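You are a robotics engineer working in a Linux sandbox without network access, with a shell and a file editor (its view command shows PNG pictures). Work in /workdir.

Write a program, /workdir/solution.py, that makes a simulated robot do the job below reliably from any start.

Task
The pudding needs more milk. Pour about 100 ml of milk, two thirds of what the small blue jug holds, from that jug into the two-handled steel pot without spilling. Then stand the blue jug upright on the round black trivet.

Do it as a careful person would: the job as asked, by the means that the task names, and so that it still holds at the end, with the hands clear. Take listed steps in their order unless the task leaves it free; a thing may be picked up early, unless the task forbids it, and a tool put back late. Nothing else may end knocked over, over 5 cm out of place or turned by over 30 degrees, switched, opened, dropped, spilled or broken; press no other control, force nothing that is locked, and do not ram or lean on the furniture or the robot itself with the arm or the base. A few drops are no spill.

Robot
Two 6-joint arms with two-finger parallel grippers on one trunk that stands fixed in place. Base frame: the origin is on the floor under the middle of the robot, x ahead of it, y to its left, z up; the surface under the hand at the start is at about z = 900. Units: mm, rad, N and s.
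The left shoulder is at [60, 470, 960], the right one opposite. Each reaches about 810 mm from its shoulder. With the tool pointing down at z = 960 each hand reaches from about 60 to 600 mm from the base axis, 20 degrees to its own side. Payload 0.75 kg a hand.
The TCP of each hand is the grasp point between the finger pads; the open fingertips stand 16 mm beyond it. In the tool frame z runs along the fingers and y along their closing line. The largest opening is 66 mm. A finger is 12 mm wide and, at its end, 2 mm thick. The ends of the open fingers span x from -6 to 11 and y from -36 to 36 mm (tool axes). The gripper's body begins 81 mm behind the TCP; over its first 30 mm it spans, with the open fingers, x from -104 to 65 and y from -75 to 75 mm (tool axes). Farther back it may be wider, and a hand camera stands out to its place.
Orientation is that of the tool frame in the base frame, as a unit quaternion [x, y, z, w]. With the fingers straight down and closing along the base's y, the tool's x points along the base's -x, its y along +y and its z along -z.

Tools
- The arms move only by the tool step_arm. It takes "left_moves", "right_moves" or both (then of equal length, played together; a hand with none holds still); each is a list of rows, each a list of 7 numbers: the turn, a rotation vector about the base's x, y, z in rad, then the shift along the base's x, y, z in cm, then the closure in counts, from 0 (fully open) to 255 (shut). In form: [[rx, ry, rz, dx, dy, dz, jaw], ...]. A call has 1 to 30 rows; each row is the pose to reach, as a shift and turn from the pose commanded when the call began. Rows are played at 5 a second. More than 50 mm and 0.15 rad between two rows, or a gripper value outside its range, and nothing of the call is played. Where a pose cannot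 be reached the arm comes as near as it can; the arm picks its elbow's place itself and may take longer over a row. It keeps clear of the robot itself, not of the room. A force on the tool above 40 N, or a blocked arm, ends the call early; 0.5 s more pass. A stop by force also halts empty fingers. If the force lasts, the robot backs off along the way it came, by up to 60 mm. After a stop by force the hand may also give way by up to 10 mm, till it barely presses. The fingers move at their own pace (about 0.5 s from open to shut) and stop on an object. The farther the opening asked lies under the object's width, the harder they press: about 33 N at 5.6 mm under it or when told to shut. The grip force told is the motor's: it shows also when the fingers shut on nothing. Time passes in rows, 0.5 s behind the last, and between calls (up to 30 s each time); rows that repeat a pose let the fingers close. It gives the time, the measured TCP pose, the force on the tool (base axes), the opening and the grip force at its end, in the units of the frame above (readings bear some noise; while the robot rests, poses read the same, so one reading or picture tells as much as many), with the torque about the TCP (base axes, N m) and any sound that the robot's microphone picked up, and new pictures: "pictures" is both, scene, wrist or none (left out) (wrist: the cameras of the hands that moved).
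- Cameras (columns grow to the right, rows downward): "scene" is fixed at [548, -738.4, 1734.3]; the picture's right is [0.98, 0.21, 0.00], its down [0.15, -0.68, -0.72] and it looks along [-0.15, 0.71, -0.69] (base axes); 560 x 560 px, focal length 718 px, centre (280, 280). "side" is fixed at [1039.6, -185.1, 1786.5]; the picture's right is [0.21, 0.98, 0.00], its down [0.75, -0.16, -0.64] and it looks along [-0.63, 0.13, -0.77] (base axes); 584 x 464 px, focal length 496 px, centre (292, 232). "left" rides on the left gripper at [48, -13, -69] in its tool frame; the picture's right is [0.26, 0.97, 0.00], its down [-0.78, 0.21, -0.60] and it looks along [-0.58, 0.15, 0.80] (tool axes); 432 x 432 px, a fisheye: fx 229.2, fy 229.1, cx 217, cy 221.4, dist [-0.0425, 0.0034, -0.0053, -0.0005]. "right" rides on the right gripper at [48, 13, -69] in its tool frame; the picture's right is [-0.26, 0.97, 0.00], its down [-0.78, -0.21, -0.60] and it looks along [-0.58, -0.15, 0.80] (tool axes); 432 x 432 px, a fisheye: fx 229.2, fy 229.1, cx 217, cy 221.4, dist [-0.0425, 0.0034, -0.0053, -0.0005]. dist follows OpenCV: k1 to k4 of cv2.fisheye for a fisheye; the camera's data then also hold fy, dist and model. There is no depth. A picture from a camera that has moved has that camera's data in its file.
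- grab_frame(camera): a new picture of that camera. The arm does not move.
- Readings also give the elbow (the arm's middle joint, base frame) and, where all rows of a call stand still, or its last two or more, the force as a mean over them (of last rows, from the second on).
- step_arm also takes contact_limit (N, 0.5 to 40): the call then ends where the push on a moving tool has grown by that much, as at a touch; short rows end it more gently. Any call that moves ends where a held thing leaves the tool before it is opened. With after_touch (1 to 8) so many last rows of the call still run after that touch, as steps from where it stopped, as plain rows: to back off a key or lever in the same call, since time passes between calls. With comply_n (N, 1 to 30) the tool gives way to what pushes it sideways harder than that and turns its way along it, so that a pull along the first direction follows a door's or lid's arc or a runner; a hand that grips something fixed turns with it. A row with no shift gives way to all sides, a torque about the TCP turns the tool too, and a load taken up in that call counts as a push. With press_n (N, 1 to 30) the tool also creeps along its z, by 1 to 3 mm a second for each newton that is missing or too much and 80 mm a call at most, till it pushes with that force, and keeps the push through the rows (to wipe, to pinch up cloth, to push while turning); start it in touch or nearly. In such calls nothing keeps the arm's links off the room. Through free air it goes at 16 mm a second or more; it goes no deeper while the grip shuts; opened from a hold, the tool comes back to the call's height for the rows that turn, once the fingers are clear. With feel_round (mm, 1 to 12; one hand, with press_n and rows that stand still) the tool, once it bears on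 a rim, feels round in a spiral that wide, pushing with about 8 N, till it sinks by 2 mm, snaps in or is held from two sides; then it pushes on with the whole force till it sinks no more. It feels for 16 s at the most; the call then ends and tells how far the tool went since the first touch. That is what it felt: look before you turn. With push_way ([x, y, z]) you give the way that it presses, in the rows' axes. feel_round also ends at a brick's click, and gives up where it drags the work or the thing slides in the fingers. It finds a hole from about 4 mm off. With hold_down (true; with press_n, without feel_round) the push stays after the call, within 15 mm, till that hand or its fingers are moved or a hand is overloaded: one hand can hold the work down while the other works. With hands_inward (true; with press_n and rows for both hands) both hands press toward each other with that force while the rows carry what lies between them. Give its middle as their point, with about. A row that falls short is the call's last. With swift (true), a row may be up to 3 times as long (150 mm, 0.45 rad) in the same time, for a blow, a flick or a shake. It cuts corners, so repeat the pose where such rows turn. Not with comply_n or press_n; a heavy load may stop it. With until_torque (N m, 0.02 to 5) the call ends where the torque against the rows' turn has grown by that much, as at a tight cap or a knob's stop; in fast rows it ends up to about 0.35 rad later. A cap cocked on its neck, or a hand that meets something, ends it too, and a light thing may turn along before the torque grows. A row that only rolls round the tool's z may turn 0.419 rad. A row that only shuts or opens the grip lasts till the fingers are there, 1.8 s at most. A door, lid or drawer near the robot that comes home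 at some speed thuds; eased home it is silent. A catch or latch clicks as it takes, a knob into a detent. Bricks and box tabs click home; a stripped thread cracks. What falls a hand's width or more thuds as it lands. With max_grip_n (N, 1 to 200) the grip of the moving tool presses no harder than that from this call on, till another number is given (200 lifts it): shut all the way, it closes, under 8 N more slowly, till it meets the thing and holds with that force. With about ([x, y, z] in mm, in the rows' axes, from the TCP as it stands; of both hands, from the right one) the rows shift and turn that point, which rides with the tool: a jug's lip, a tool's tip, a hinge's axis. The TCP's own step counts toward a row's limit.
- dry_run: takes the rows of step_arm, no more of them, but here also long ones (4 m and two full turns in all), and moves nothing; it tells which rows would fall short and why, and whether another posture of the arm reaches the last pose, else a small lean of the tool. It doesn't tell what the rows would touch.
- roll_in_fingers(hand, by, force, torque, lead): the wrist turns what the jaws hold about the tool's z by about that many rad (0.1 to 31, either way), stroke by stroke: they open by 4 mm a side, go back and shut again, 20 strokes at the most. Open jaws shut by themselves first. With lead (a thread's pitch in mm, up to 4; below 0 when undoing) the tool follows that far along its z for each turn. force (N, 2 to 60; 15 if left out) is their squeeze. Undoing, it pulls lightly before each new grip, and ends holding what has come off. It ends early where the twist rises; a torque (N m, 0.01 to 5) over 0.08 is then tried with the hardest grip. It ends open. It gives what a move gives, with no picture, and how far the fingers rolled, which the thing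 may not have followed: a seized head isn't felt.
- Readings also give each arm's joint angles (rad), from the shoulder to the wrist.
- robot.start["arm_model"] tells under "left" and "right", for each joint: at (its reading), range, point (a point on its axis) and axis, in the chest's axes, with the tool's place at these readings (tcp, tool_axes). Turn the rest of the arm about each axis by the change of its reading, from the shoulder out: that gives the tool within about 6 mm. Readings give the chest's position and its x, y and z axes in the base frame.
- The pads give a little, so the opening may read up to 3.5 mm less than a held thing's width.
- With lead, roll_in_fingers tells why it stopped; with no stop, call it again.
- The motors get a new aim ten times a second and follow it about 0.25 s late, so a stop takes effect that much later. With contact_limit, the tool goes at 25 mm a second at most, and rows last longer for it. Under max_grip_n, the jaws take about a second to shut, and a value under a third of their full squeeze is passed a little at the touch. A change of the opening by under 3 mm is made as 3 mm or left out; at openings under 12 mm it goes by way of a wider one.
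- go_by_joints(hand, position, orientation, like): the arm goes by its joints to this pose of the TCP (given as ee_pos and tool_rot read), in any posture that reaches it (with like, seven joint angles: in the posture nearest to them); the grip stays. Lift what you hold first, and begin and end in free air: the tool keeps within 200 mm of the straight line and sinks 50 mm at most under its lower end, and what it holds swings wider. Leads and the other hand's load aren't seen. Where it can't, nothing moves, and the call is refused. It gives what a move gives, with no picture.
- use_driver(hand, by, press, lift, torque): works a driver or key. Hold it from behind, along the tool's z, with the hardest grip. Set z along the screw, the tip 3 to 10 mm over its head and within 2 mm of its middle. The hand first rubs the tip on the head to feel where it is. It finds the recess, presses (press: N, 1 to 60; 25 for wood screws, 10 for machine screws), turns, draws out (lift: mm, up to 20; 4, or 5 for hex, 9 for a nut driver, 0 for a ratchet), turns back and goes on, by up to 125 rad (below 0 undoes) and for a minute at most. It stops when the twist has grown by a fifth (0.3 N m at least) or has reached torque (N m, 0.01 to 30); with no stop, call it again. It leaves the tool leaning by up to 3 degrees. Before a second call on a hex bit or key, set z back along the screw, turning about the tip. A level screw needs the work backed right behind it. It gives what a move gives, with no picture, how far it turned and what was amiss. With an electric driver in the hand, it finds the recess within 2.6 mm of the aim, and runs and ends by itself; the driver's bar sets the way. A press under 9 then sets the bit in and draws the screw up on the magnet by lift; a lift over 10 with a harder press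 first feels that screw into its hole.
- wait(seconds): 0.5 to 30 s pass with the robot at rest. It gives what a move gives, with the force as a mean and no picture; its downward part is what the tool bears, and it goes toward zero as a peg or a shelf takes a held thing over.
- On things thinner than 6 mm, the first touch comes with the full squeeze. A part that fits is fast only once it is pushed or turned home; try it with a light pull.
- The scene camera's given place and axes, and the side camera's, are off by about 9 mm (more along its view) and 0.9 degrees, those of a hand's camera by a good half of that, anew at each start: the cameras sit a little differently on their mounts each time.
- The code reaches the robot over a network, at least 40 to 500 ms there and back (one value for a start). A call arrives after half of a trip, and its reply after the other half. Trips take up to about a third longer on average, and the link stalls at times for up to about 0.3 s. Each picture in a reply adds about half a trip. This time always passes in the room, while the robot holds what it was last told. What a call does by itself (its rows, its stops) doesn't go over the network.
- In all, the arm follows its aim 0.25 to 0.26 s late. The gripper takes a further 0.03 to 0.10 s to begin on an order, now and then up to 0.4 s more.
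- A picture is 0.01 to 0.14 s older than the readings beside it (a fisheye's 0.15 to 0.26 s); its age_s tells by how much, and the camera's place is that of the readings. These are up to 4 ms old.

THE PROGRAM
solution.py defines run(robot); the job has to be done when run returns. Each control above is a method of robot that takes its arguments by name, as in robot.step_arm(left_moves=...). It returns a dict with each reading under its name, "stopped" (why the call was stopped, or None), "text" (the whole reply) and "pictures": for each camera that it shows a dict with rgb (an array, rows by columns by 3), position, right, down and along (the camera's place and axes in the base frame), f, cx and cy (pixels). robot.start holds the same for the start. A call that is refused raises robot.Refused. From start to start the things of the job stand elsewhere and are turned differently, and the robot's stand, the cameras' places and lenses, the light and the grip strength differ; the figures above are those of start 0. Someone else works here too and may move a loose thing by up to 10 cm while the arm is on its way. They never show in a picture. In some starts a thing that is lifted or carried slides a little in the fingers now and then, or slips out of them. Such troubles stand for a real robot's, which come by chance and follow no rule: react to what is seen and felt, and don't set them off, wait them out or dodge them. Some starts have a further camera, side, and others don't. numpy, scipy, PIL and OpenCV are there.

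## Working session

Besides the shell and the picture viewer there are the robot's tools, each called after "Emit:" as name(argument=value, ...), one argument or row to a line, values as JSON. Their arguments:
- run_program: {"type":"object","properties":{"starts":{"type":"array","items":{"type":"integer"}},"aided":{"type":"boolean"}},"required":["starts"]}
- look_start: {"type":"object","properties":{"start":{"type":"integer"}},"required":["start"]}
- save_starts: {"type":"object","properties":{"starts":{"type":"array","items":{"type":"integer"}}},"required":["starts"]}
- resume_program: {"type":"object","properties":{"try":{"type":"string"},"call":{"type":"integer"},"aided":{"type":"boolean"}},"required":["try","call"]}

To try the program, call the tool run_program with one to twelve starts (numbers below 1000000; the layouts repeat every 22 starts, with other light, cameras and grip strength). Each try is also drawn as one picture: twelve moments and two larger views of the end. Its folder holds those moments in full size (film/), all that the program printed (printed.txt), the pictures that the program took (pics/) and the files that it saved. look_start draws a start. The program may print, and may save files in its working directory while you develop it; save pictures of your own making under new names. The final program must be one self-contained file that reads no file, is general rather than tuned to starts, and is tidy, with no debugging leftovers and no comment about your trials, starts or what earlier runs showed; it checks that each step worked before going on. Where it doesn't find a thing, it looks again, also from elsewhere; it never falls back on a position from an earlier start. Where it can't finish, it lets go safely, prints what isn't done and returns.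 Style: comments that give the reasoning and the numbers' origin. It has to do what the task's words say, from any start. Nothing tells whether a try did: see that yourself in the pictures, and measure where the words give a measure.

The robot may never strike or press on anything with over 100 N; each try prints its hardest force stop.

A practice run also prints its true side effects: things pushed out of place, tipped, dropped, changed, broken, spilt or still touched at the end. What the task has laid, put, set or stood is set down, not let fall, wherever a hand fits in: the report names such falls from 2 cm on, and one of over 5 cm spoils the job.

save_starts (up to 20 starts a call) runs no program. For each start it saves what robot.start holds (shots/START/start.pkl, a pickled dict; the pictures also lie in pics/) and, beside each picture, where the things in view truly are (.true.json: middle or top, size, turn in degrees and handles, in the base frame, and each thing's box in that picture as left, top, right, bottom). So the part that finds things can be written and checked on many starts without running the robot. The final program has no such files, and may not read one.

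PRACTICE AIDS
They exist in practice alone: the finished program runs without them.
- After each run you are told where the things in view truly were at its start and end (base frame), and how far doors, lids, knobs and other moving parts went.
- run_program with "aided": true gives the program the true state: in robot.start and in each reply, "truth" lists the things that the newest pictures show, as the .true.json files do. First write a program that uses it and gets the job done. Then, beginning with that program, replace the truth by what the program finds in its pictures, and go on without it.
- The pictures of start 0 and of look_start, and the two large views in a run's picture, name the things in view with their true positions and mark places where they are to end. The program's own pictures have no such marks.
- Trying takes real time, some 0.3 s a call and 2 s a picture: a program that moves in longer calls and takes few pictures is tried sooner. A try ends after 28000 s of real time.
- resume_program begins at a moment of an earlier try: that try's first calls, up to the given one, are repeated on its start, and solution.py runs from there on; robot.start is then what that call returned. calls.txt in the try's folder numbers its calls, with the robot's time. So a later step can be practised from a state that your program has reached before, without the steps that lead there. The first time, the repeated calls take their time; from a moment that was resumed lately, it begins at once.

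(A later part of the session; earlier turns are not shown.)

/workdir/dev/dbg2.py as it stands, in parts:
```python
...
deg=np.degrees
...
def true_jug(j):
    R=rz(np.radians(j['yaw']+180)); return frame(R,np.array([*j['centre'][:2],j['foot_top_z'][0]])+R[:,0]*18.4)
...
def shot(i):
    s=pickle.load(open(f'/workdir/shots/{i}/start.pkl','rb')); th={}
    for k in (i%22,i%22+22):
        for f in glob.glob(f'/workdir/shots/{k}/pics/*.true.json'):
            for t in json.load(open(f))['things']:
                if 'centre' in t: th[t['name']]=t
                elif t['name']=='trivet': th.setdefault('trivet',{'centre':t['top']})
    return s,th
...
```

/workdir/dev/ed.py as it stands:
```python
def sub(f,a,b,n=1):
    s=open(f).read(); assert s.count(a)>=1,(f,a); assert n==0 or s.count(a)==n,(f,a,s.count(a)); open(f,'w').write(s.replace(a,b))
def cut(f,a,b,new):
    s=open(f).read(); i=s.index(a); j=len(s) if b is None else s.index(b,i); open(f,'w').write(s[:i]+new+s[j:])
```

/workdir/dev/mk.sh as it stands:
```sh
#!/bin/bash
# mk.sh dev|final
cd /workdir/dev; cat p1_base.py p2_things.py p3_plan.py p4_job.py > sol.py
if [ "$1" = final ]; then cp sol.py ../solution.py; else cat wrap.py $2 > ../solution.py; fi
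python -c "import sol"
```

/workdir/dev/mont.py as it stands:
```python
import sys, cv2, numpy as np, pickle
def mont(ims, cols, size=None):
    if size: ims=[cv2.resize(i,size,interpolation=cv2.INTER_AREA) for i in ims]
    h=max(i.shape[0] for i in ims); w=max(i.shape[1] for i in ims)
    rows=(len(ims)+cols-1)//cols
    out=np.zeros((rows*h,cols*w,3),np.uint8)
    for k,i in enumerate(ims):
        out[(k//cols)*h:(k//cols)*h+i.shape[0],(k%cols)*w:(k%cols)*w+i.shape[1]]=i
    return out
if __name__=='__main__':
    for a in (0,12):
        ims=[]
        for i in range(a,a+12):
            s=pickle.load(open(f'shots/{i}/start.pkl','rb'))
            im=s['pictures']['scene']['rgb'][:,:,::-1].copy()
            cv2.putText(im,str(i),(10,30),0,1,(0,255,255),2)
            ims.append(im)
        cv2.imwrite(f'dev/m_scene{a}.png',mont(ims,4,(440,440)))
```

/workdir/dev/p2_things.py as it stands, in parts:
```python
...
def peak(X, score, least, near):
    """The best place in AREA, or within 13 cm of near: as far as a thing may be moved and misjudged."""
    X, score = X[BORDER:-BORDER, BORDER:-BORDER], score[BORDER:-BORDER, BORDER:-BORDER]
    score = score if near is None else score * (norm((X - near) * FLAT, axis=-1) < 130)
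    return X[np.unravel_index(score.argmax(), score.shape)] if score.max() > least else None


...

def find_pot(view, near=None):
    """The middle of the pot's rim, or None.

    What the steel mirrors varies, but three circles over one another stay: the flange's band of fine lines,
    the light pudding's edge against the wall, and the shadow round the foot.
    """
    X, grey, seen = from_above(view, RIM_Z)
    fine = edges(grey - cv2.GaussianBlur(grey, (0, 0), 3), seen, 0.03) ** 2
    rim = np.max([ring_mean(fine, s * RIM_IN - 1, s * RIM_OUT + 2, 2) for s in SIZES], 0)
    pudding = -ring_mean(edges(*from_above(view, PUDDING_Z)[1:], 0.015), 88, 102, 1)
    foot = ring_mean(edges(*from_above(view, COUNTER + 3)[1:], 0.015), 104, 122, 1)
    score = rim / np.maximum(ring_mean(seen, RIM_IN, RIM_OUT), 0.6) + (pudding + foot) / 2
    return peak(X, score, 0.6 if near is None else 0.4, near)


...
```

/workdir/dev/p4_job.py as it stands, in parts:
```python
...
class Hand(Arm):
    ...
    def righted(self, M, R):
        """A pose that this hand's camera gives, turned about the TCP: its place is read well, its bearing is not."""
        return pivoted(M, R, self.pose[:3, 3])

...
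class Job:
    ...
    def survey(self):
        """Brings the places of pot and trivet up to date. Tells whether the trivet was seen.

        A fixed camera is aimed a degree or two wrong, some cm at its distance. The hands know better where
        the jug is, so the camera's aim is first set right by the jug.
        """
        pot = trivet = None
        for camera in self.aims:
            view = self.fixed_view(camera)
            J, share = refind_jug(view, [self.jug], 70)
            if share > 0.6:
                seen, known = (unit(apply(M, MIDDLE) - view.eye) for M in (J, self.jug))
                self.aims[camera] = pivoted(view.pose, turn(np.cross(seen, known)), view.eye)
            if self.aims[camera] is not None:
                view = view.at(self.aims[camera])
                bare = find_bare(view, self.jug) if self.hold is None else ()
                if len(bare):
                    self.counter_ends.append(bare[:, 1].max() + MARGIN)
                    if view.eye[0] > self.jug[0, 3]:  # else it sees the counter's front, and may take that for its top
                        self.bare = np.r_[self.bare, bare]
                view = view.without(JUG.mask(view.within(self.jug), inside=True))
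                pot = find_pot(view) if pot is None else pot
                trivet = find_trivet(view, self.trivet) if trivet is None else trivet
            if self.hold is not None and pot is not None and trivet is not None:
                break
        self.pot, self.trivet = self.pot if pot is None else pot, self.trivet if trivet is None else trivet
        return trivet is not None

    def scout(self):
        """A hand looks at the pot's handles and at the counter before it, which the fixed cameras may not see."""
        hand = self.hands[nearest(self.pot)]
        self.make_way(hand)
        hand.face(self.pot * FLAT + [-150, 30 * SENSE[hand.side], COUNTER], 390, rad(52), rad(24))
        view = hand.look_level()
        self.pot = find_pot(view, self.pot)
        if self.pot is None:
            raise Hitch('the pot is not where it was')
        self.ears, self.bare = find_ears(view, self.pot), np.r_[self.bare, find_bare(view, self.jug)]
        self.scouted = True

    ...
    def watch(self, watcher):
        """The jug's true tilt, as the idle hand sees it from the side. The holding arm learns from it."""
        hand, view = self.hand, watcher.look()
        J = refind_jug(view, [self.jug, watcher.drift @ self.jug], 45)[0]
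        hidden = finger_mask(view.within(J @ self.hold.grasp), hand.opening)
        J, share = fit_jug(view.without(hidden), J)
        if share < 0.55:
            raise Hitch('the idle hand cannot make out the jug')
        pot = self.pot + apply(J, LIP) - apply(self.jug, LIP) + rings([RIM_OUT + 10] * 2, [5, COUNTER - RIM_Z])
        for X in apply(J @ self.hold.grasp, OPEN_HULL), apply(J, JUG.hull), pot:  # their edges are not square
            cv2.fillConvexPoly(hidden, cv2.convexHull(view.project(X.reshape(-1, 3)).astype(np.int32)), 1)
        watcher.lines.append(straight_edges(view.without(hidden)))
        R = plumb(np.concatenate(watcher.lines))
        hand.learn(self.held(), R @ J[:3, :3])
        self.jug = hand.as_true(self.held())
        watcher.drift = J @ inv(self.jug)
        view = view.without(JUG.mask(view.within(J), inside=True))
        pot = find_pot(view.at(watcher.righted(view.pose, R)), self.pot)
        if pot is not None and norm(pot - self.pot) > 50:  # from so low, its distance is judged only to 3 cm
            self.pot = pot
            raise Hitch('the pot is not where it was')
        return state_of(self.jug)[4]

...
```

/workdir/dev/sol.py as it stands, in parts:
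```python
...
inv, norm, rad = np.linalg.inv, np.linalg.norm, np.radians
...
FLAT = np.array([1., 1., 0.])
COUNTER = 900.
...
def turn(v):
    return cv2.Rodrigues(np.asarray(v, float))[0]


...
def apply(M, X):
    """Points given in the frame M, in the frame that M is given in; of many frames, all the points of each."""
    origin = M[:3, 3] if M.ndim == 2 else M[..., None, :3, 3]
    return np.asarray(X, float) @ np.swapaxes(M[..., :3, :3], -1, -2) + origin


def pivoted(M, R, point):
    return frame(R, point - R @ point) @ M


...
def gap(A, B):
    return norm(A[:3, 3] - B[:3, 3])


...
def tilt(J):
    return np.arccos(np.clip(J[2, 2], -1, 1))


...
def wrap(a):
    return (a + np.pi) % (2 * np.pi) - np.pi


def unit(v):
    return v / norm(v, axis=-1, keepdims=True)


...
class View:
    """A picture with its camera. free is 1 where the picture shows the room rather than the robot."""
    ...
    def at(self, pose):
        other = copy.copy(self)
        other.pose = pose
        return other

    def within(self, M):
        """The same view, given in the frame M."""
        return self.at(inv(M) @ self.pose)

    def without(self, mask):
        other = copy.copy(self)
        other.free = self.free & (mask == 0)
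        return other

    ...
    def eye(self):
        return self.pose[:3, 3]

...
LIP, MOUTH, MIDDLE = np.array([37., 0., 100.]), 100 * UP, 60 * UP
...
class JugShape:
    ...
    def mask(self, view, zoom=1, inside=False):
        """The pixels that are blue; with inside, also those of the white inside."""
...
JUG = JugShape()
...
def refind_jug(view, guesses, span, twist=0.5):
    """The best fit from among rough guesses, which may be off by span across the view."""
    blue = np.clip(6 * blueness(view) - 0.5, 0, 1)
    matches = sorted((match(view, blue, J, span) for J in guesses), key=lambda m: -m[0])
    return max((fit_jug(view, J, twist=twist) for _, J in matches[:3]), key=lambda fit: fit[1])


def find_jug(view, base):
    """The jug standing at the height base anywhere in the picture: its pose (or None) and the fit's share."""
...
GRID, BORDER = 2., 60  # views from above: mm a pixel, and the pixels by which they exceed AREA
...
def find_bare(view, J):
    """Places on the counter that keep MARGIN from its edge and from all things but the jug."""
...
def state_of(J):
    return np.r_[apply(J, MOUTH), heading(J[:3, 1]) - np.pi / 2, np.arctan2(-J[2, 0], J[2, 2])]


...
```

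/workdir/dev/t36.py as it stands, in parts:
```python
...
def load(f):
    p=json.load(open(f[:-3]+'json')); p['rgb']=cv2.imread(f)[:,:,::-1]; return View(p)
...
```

View /workdir/dev/out.png

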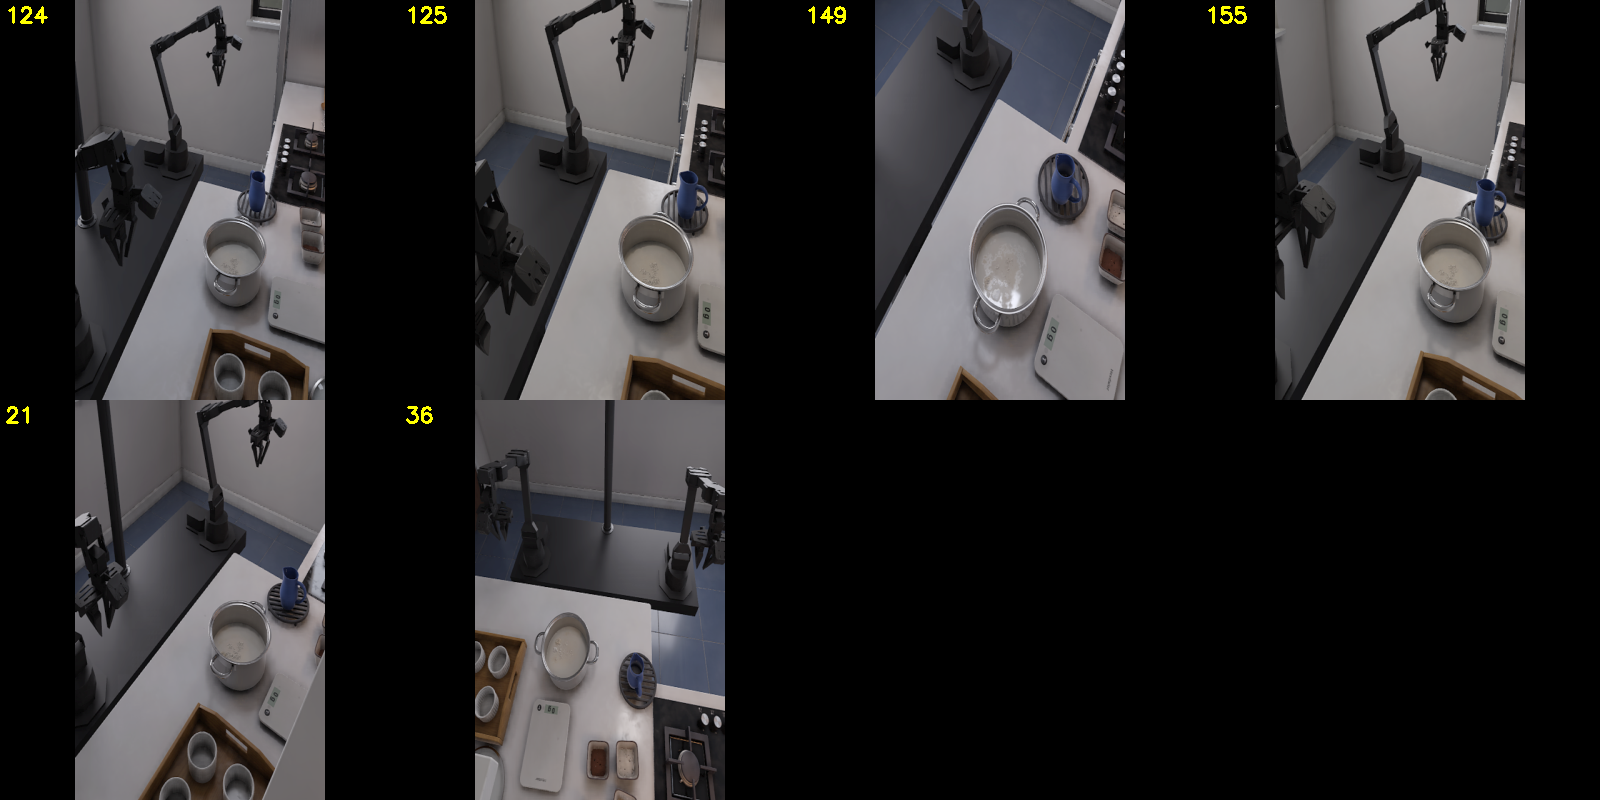

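Emit:
save_starts(
  starts=[1000,1001,1002,1003,1004,1005,1006,1007,1008,1009,1010,1011,1012,1013,1014,1015,1016,1017,1018,1019],
)

```text
shots/1000: start.pkl, pics/000_scene.true.json, pics/000_right.true.json, pics/000_left.true.json, pics/000_side.true.json
shots/1001: start.pkl, pics/000_scene.true.json, pics/000_right.true.json, pics/000_left.true.json, pics/000_side.true.json
shots/1002: start.pkl, pics/000_scene.true.json, pics/000_right.true.json, pics/000_left.true.json, pics/000_side.true.json
shots/1003: start.pkl, pics/000_scene.true.json, pics/000_right.true.json, pics/000_left.true.json, pics/000_side.true.json
shots/1004: start.pkl, pics/000_scene.true.json, pics/000_right.true.json, pics/000_left.true.json, pics/000_side.true.json
shots/1005: start.pkl, pics/000_scene.true.json, pics/000_right.true.json, pics/000_left.true.json, pics/000_side.true.json
shots/1006: start.pkl, pics/000_scene.true.json, pics/000_right.true.json, pics/000_left.true.json, pics/000_side.true.json
shots/1007: start.pkl, pics/000_scene.true.json, pics/000_right.true.json, pics/000_left.true.json, pics/000_side.true.json
shots/1008: start.pkl, pics/000_scene.true.json, pics/000_right.true.json, pics/000_left.true.json, pics/000_side.true.json
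shots/1009: start.pkl, pics/000_scene.true.json, pics/000_right.true.json, pics/000_left.true.json, pics/000_side.true.json
shots/1010: start.pkl, pics/000_scene.true.json, pics/000_right.true.json, pics/000_left.true.json, pics/000_side.true.json
shots/1011: start.pkl, pics/000_scene.true.json, pics/000_right.true.json, pics/000_left.true.json, pics/000_side.true.json
shots/1012: start.pkl, pics/000_scene.true.json, pics/000_right.true.json, pics/000_left.true.json, pics/000_side.true.json
shots/1013: start.pkl, pics/000_scene.true.json, pics/000_right.true.json, pics/000_left.true.json, pics/000_side.true.json
shots/1014: start.pkl, pics/000_scene.true.json, pics/000_right.true.json, pics/000_left.true.json, pics/000_side.true.json
shots/1015: start.pkl, pics/000_scene.true.json, pics/000_right.true.json, pics/000_left.true.json, pics/000_side.true.json
shots/1016: start.pkl, pics/000_scene.true.json, pics/000_right.true.json, pics/000_left.true.json, pics/000_side.true.json
shots/1017: start.pkl, pics/000_scene.true.json, pics/000_right.true.json, pics/000_left.true.json, pics/000_side.true.json
shots/1018: start.pkl, pics/000_scene.true.json, pics/000_right.true.json, pics/000_left.true.json, pics/000_side.true.json
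shots/1019: start.pkl, pics/000_scene.true.json, pics/000_right.true.json, pics/000_left.true.json, pics/000_side.true.json
```

Emit:
save_starts(
  starts=[1020,1021,1022,1023,1024,1025,1026,1027,1028,1029,1030,1031,1032,1033,1034,1035,1036,1037,1038,1039],
)

```text
shots/1020: start.pkl, pics/000_scene.true.json, pics/000_right.true.json, pics/000_left.true.json, pics/000_side.true.json
shots/1021: start.pkl, pics/000_scene.true.json, pics/000_right.true.json, pics/000_left.true.json, pics/000_side.true.json
shots/1022: start.pkl, pics/000_scene.true.json, pics/000_right.true.json, pics/000_left.true.json, pics/000_side.true.json
shots/1023: start.pkl, pics/000_scene.true.json, pics/000_right.true.json, pics/000_left.true.json, pics/000_side.true.json
shots/1024: start.pkl, pics/000_scene.true.json, pics/000_right.true.json, pics/000_left.true.json, pics/000_side.true.json
shots/1025: start.pkl, pics/000_scene.true.json, pics/000_right.true.json, pics/000_left.true.json, pics/000_side.true.json
shots/1026: start.pkl, pics/000_scene.true.json, pics/000_right.true.json, pics/000_left.true.json, pics/000_side.true.json
shots/1027: start.pkl, pics/000_scene.true.json, pics/000_right.true.json, pics/000_left.true.json, pics/000_side.true.json
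shots/1028: start.pkl, pics/000_scene.true.json, pics/000_right.true.json, pics/000_left.true.json, pics/000_side.true.json
shots/1029: start.pkl, pics/000_scene.true.json, pics/000_right.true.json, pics/000_left.true.json, pics/000_side.true.json
shots/1030: start.pkl, pics/000_scene.true.json, pics/000_right.true.json, pics/000_left.true.json, pics/000_side.true.json
shots/1031: start.pkl, pics/000_scene.true.json, pics/000_right.true.json, pics/000_left.true.json, pics/000_side.true.json
shots/1032: start.pkl, pics/000_scene.true.json, pics/000_right.true.json, pics/000_left.true.json, pics/000_side.true.json
shots/1033: start.pkl, pics/000_scene.true.json, pics/000_right.true.json, pics/000_left.true.json, pics/000_side.true.json
shots/1034: start.pkl, pics/000_scene.true.json, pics/000_right.true.json, pics/000_left.true.json, pics/000_side.true.json
shots/1035: start.pkl, pics/000_scene.true.json, pics/000_right.true.json, pics/000_left.true.json, pics/000_side.true.json
shots/1036: start.pkl, pics/000_scene.true.json, pics/000_right.true.json, pics/000_left.true.json, pics/000_side.true.json
shots/1037: start.pkl, pics/000_scene.true.json, pics/000_right.true.json, pics/000_left.true.json, pics/000_side.true.json
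shots/1038: start.pkl, pics/000_scene.true.json, pics/000_right.true.json, pics/000_left.true.json, pics/000_side.true.json
shots/1039: start.pkl, pics/000_scene.true.json, pics/000_right.true.json, pics/000_left.true.json, pics/000_side.true.json
```

Emit:
save_starts(
  starts=[1040,1041,1042,1043,1044,1045,1046,1047,1048,1049,1050,1051,1052,1053,1054,1055,1056,1057,1058,1059],
)

```text
shots/1040: start.pkl, pics/000_scene.true.json, pics/000_right.true.json, pics/000_left.true.json, pics/000_side.true.json
shots/1041: start.pkl, pics/000_scene.true.json, pics/000_right.true.json, pics/000_left.true.json, pics/000_side.true.json
shots/1042: start.pkl, pics/000_scene.true.json, pics/000_right.true.json, pics/000_left.true.json, pics/000_side.true.json
shots/1043: start.pkl, pics/000_scene.true.json, pics/000_right.true.json, pics/000_left.true.json, pics/000_side.true.json
shots/1044: start.pkl, pics/000_scene.true.json, pics/000_right.true.json, pics/000_left.true.json, pics/000_side.true.json
shots/1045: start.pkl, pics/000_scene.true.json, pics/000_right.true.json, pics/000_left.true.json, pics/000_side.true.json
shots/1046: start.pkl, pics/000_scene.true.json, pics/000_right.true.json, pics/000_left.true.json, pics/000_side.true.json
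shots/1047: start.pkl, pics/000_scene.true.json, pics/000_right.true.json, pics/000_left.true.json, pics/000_side.true.json
shots/1048: start.pkl, pics/000_scene.true.json, pics/000_right.true.json, pics/000_left.true.json, pics/000_side.true.json
shots/1049: start.pkl, pics/000_scene.true.json, pics/000_right.true.json, pics/000_left.true.json, pics/000_side.true.json
shots/1050: start.pkl, pics/000_scene.true.json, pics/000_right.true.json, pics/000_left.true.json, pics/000_side.true.json
shots/1051: start.pkl, pics/000_scene.true.json, pics/000_right.true.json, pics/000_left.true.json, pics/000_side.true.json
shots/1052: start.pkl, pics/000_scene.true.json, pics/000_right.true.json, pics/000_left.true.json, pics/000_side.true.json
shots/1053: start.pkl, pics/000_scene.true.json, pics/000_right.true.json, pics/000_left.true.json, pics/000_side.true.json
shots/1054: start.pkl, pics/000_scene.true.json, pics/000_right.true.json, pics/000_left.true.json, pics/000_side.true.json
shots/1055: start.pkl, pics/000_scene.true.json, pics/000_right.true.json, pics/000_left.true.json, pics/000_side.true.json
shots/1056: start.pkl, pics/000_scene.true.json, pics/000_right.true.json, pics/000_left.true.json, pics/000_side.true.json
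shots/1057: start.pkl, pics/000_scene.true.json, pics/000_right.true.json, pics/000_left.true.json, pics/000_side.true.json
shots/1058: start.pkl, pics/000_scene.true.json, pics/000_right.true.json, pics/000_left.true.json, pics/000_side.true.json
shots/1059: start.pkl, pics/000_scene.true.json, pics/000_right.true.json, pics/000_left.true.json, pics/000_side.true.json
```

Emit:
save_starts(
  starts=[1060,1061,1062,1063,1064,1065,1066,1067,1068,1069,1070,1071,1072,1073,1074,1075,1076,1077,1078,1079],
)

```text
shots/1060: start.pkl, pics/000_scene.true.json, pics/000_right.true.json, pics/000_left.true.json, pics/000_side.true.json
shots/1061: start.pkl, pics/000_scene.true.json, pics/000_right.true.json, pics/000_left.true.json, pics/000_side.true.json
shots/1062: start.pkl, pics/000_scene.true.json, pics/000_right.true.json, pics/000_left.true.json, pics/000_side.true.json
shots/1063: start.pkl, pics/000_scene.true.json, pics/000_right.true.json, pics/000_left.true.json, pics/000_side.true.json
shots/1064: start.pkl, pics/000_scene.true.json, pics/000_right.true.json, pics/000_left.true.json, pics/000_side.true.json
shots/1065: start.pkl, pics/000_scene.true.json, pics/000_right.true.json, pics/000_left.true.json, pics/000_side.true.json
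shots/1066: start.pkl, pics/000_scene.true.json, pics/000_right.true.json, pics/000_left.true.json, pics/000_side.true.json
shots/1067: start.pkl, pics/000_scene.true.json, pics/000_right.true.json, pics/000_left.true.json, pics/000_side.true.json
shots/1068: start.pkl, pics/000_scene.true.json, pics/000_right.true.json, pics/000_left.true.json, pics/000_side.true.json
shots/1069: start.pkl, pics/000_scene.true.json, pics/000_right.true.json, pics/000_left.true.json, pics/000_side.true.json
shots/1070: start.pkl, pics/000_scene.true.json, pics/000_right.true.json, pics/000_left.true.json, pics/000_side.true.json
shots/1071: start.pkl, pics/000_scene.true.json, pics/000_right.true.json, pics/000_left.true.json, pics/000_side.true.json
shots/1072: start.pkl, pics/000_scene.true.json, pics/000_right.true.json, pics/000_left.true.json, pics/000_side.true.json
shots/1073: start.pkl, pics/000_scene.true.json, pics/000_right.true.json, pics/000_left.true.json, pics/000_side.true.json
shots/1074: start.pkl, pics/000_scene.true.json, pics/000_right.true.json, pics/000_left.true.json, pics/000_side.true.json
shots/1075: start.pkl, pics/000_scene.true.json, pics/000_right.true.json, pics/000_left.true.json, pics/000_side.true.json
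shots/1076: start.pkl, pics/000_scene.true.json, pics/000_right.true.json, pics/000_left.true.json, pics/000_side.true.json
shots/1077: start.pkl, pics/000_scene.true.json, pics/000_right.true.json, pics/000_left.true.json, pics/000_side.true.json
shots/1078: start.pkl, pics/000_scene.true.json, pics/000_right.true.json, pics/000_left.true.json, pics/000_side.true.json
shots/1079: start.pkl, pics/000_scene.true.json, pics/000_right.true.json, pics/000_left.true.json, pics/000_side.true.json
```

Emit:
save_starts(
  starts=[1080,1081,1082,1083,1084,1085,1086,1087,1088,1089,1090,1091,1092,1093,1094,1095,1096,1097,1098,1099],
)

```text
shots/1080: start.pkl, pics/000_scene.true.json, pics/000_right.true.json, pics/000_left.true.json, pics/000_side.true.json
shots/1081: start.pkl, pics/000_scene.true.json, pics/000_right.true.json, pics/000_left.true.json, pics/000_side.true.json
shots/1082: start.pkl, pics/000_scene.true.json, pics/000_right.true.json, pics/000_left.true.json, pics/000_side.true.json
shots/1083: start.pkl, pics/000_scene.true.json, pics/000_right.true.json, pics/000_left.true.json, pics/000_side.true.json
shots/1084: start.pkl, pics/000_scene.true.json, pics/000_right.true.json, pics/000_left.true.json, pics/000_side.true.json
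shots/1085: start.pkl, pics/000_scene.true.json, pics/000_right.true.json, pics/000_left.true.json, pics/000_side.true.json
shots/1086: start.pkl, pics/000_scene.true.json, pics/000_right.true.json, pics/000_left.true.json, pics/000_side.true.json
shots/1087: start.pkl, pics/000_scene.true.json, pics/000_right.true.json, pics/000_left.true.json, pics/000_side.true.json
shots/1088: start.pkl, pics/000_scene.true.json, pics/000_right.true.json, pics/000_left.true.json, pics/000_side.true.json
shots/1089: start.pkl, pics/000_scene.true.json, pics/000_right.true.json, pics/000_left.true.json, pics/000_side.true.json
shots/1090: start.pkl, pics/000_scene.true.json, pics/000_right.true.json, pics/000_left.true.json, pics/000_side.true.json
shots/1091: start.pkl, pics/000_scene.true.json, pics/000_right.true.json, pics/000_left.true.json, pics/000_side.true.json
shots/1092: start.pkl, pics/000_scene.true.json, pics/000_right.true.json, pics/000_left.true.json, pics/000_side.true.json
shots/1093: start.pkl, pics/000_scene.true.json, pics/000_right.true.json, pics/000_left.true.json, pics/000_side.true.json
shots/1094: start.pkl, pics/000_scene.true.json, pics/000_right.true.json, pics/000_left.true.json, pics/000_side.true.json
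shots/1095: start.pkl, pics/000_scene.true.json, pics/000_right.true.json, pics/000_left.true.json, pics/000_side.true.json
shots/1096: start.pkl, pics/000_scene.true.json, pics/000_right.true.json, pics/000_left.true.json, pics/000_side.true.json
shots/1097: start.pkl, pics/000_scene.true.json, pics/000_right.true.json, pics/000_left.true.json, pics/000_side.true.json
shots/1098: start.pkl, pics/000_scene.true.json, pics/000_right.true.json, pics/000_left.true.json, pics/000_side.true.json
shots/1099: start.pkl, pics/000_scene.true.json, pics/000_right.true.json, pics/000_left.true.json, pics/000_side.true.json
```

```bash
cd /workdir/dev; cat > t47.py <<'EOF'
# the finders on saved starts, with the camera's aim set right by the jug as the program does
from dbg2 import *
import sol
from multiprocessing import Pool
cv2.setNumThreads(1)
pk=sol.peak
def scored(fn,view,true):
    got=[]; sol.peak=lambda X,s,l,n: (got.extend([X[BORDER:-BORDER,BORDER:-BORDER],s[BORDER:-BORDER,BORDER:-BORDER]]),pk(X,s,l,n))[1]
    r=fn(view); sol.peak=pk; X,s=got; dist=norm((X-true)*FLAT,axis=-1)
    return None if r is None else norm((r-true)*FLAT), float(s[dist<130].max()), float(s[dist>=130].max())
def one(i):
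    s,th=shot(i); Jt=true_jug(th['milk jug']); res={}
    pot=np.array(th['steel pot']['centre'],float); tr=np.array(th['trivet']['centre'],float)
    for cam in ('scene','side'):
        if cam not in s['pictures']: continue
        v=View(s['pictures'][cam]); J,sh=find_jug(v,COUNTER); r={'share':sh}
        ok=sh>0.6 and tilt(J)<0.25
        r['jug']=None if not ok else (gap(J,Jt),deg(abs(wrap(state_of(J)[3]-state_of(Jt)[3]))))
        J2,sh2=refind_jug(v,[Jt],70); r['re']=sh2
        if sh2>0.6:
            a,b=(unit(apply(M,MIDDLE)-v.eye) for M in (J2,Jt)); v=v.at(pivoted(v.pose,turn(np.cross(a,b)),v.eye))
            bare=find_bare(v,Jt); r['bare']=bare; r['front']=v.eye[0]>Jt[0,3]
            v=v.without(JUG.mask(v.within(Jt),inside=True))
        r['pot']=scored(find_pot,v,pot); r['trivet']=scored(find_trivet,v,tr); res[cam]=r
    return i,res,pot,tr
if __name__=='__main__':
    R=Pool(2).map(one,range(int(sys.argv[1]),int(sys.argv[2]))); pickle.dump(R,open('shots_res.pkl','wb'))
    for cam in ('scene','side'):
        rs=[(i,r[cam]) for i,r,_,_ in R if cam in r]; print(cam,len(rs))
        print(' jug missed',[(i,round(r['share'],2),round(r['re'],2)) for i,r in rs if r['jug'] is None])
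        print(' jug off',[(i,np.round(r['jug'])) for i,r in rs if r['jug'] and (r['jug'][0]>60 or r['jug'][1]>20)])
        for k in ('pot','trivet'):
            print(' ',k,'missed',[(i,round(r[k][1],2)) for i,r in rs if r[k][0] is None],'off',[(i,round(r[k][0])) for i,r in rs if r[k][0] and r[k][0]>25],
                  'true',np.percentile([r[k][1] for i,r in rs],[0,5,50]).round(2),'false',sorted([(round(r[k][2],2),i) for i,r in rs])[-4:])
EOF
time python t47.py 1000 1100
```

```text
scene 100
 jug missed []
 jug off [(1007, array([ 26., 118.])), (1021, array([23., 26.])), (1078, array([21., 81.])), (1079, array([ 27., 171.])), (1096, array([36., 53.]))]
  pot missed [] off [] true [0.63 0.8  1.  ] false [(0.5, 1071), (0.51, 1044), (0.51, 1096), (0.53, 1088)]
  trivet missed [(1028, 0.7)] off [] true [0.7  1.03 1.17] false [(0.61, 1091), (0.64, 1055), (0.64, 1088), (0.65, 1040)]
side 100
 jug missed []
 jug off [(1029, array([23., 83.])), (1056, array([ 8., 79.])), (1057, array([ 18., 179.])), (1078, array([ 11., 178.])), (1097, array([ 18., 173.]))]
  pot missed [(1001, 0.58), (1063, 0.45)] off [] true [0.45 0.74 0.93] false [(0.47, 1038), (0.47, 1039), (0.48, 1017), (0.58, 1020)]
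  trivet missed [] off [] true [0.93 1.05 1.19] false [(0.62, 1084), (0.63, 1067), (0.64, 1001), (0.66, 1008)]
real	1m59.833s
user	3m39.603s
sys	0m7.899s
```

```bash
cd /workdir/dev; python - <<'EOF'
from ed import *
sub('p2_things.py',"def find_pot(view, near=None):","def find_pot(view, near=None, least=0.6):")
sub('p2_things.py',"""    the light pudding's edge against the wall, and the shadow round the foot.
""","""    the light pudding's edge against the wall, and the shadow round the foot. The pot scores about 1 from
    above and less from a hand's low view; other things reach 0.55, but only 0.4 close to it.
""")
sub('p2_things.py',"return peak(X, score, 0.6 if near is None else 0.4, near)","return peak(X, score, least, near)")
sub('p4_job.py',"pot = find_pot(view) if pot is None else pot","pot = find_pot(view, self.pot) if pot is None else pot")
sub('p4_job.py',"self.pot = find_pot(view, self.pot)\n","self.pot = find_pot(view, self.pot, least=0.4)\n")
sub('p4_job.py',"watcher.righted(view.pose, R)), self.pot)","watcher.righted(view.pose, R)), self.pot, least=0.4)")
EOF
./mk.sh dev; python - <<'EOF'
from dbg2 import *
R=pickle.load(open('shots_res.pkl','rb'))
for cam in ('scene','side'):
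    rows=[(i,r[cam]['front'],len(b),*( (b[:,0].min(),b[:,1].max()-pot[1],b[:,1].min()-pot[1],norm((b-pot)*FLAT,axis=1).min(),norm((b-tr)*FLAT,axis=1).min()) if len(b) else [np.nan]*5)) for i,r,pot,tr in R for b in [r[cam].get('bare',np.zeros((0,3)))]]
    A=np.array(rows,float); F=A[A[:,1]>0]
    print(cam,len(F),'empty',(F[:,2]==0).sum()); print(np.nanpercentile(F[:,3:],[0,2,10,50,90,98,100],axis=0).round())
    print('ends',np.nanpercentile(A[:,4],[0,2,10,50,90,98,100]).round())
    print(F[np.argsort(F[:,3])[:3]].round()); print(F[np.argsort(-F[:,4])[:3]].round())
EOF
```

```text
scene 82 empty 0
[[ 294.  -20. -450.  134.  141.]
 [ 300.   19. -450.  137.  142.]
 [ 306.  338. -450.  155.  146.]
 [ 312.  362. -400.  169.  151.]
 [ 353.  398. -252.  194.  157.]
 [ 360.  404.  159.  229.  387.]
 [ 366.  404.  234.  258.  425.]]
ends [-20.  41. 334. 362. 398. 404. 410.]
[[1050.    1. 1404.  294.  398. -364.  157.  153.]
 [1002.    1. 2306.  300.  335. -385.  155.  151.]
 [1027.    1. 1685.  300.  360. -450.  168.  151.]]
[[1001.    1. 1848.  306.  404. -352.  169.  145.]
 [1045.    1. 1599.  312.  404. -352.  166.  148.]
 [1072.    1. 1896.  312.  404. -364.  148.  148.]]
side 69 empty 0
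[[ 300.    6. -450.  128.  141.]
 [ 306.  293. -450.  130.  142.]
 [ 306.  335. -423.  149.  144.]
 [ 312.  362. -352.  162.  148.]
 [ 360.  398.  -99.  186.  155.]
 [ 360.  403.   71.  212.  282.]
 [ 498.  416.  290.  312.  415.]]
ends [  6. 322. 348. 362. 400. 410. 416.]
[[1051.    1. 1134.  300.  356. -400.  170.  154.]
 [1000.    1.  892.  306.  360.  -78.  158.  146.]
 [1004.    1.  603.  306.  358. -350.  164.  144.]]
[[1067.    1.  883.  312.  416.    8.  175.  147.]
 [1023.    1. 1676.  306.  404. -352.  185.  148.]
 [1093.    1. 1432.  312.  402. -450.  173.  148.]]
```

```bash
cd /workdir/dev; python - <<'EOF'
from ed import *
sub('p2_things.py',"""    above and less from a hand's low view; other things reach 0.55, but only 0.4 close to it.
""","""    above, other things under 0.6. From a hand's low view it scores less, so there it has to be expected.
""")
EOF
./mk.sh final; cd ..; awk 'length>120' solution.py | wc -l; python -m pyflakes solution.py 2>&1 | head; md5sum solution.py
```

```text
0
python3.13: No module named pyflakes
52035683e170502bc5e5345e6e7c6199  solution.py
```

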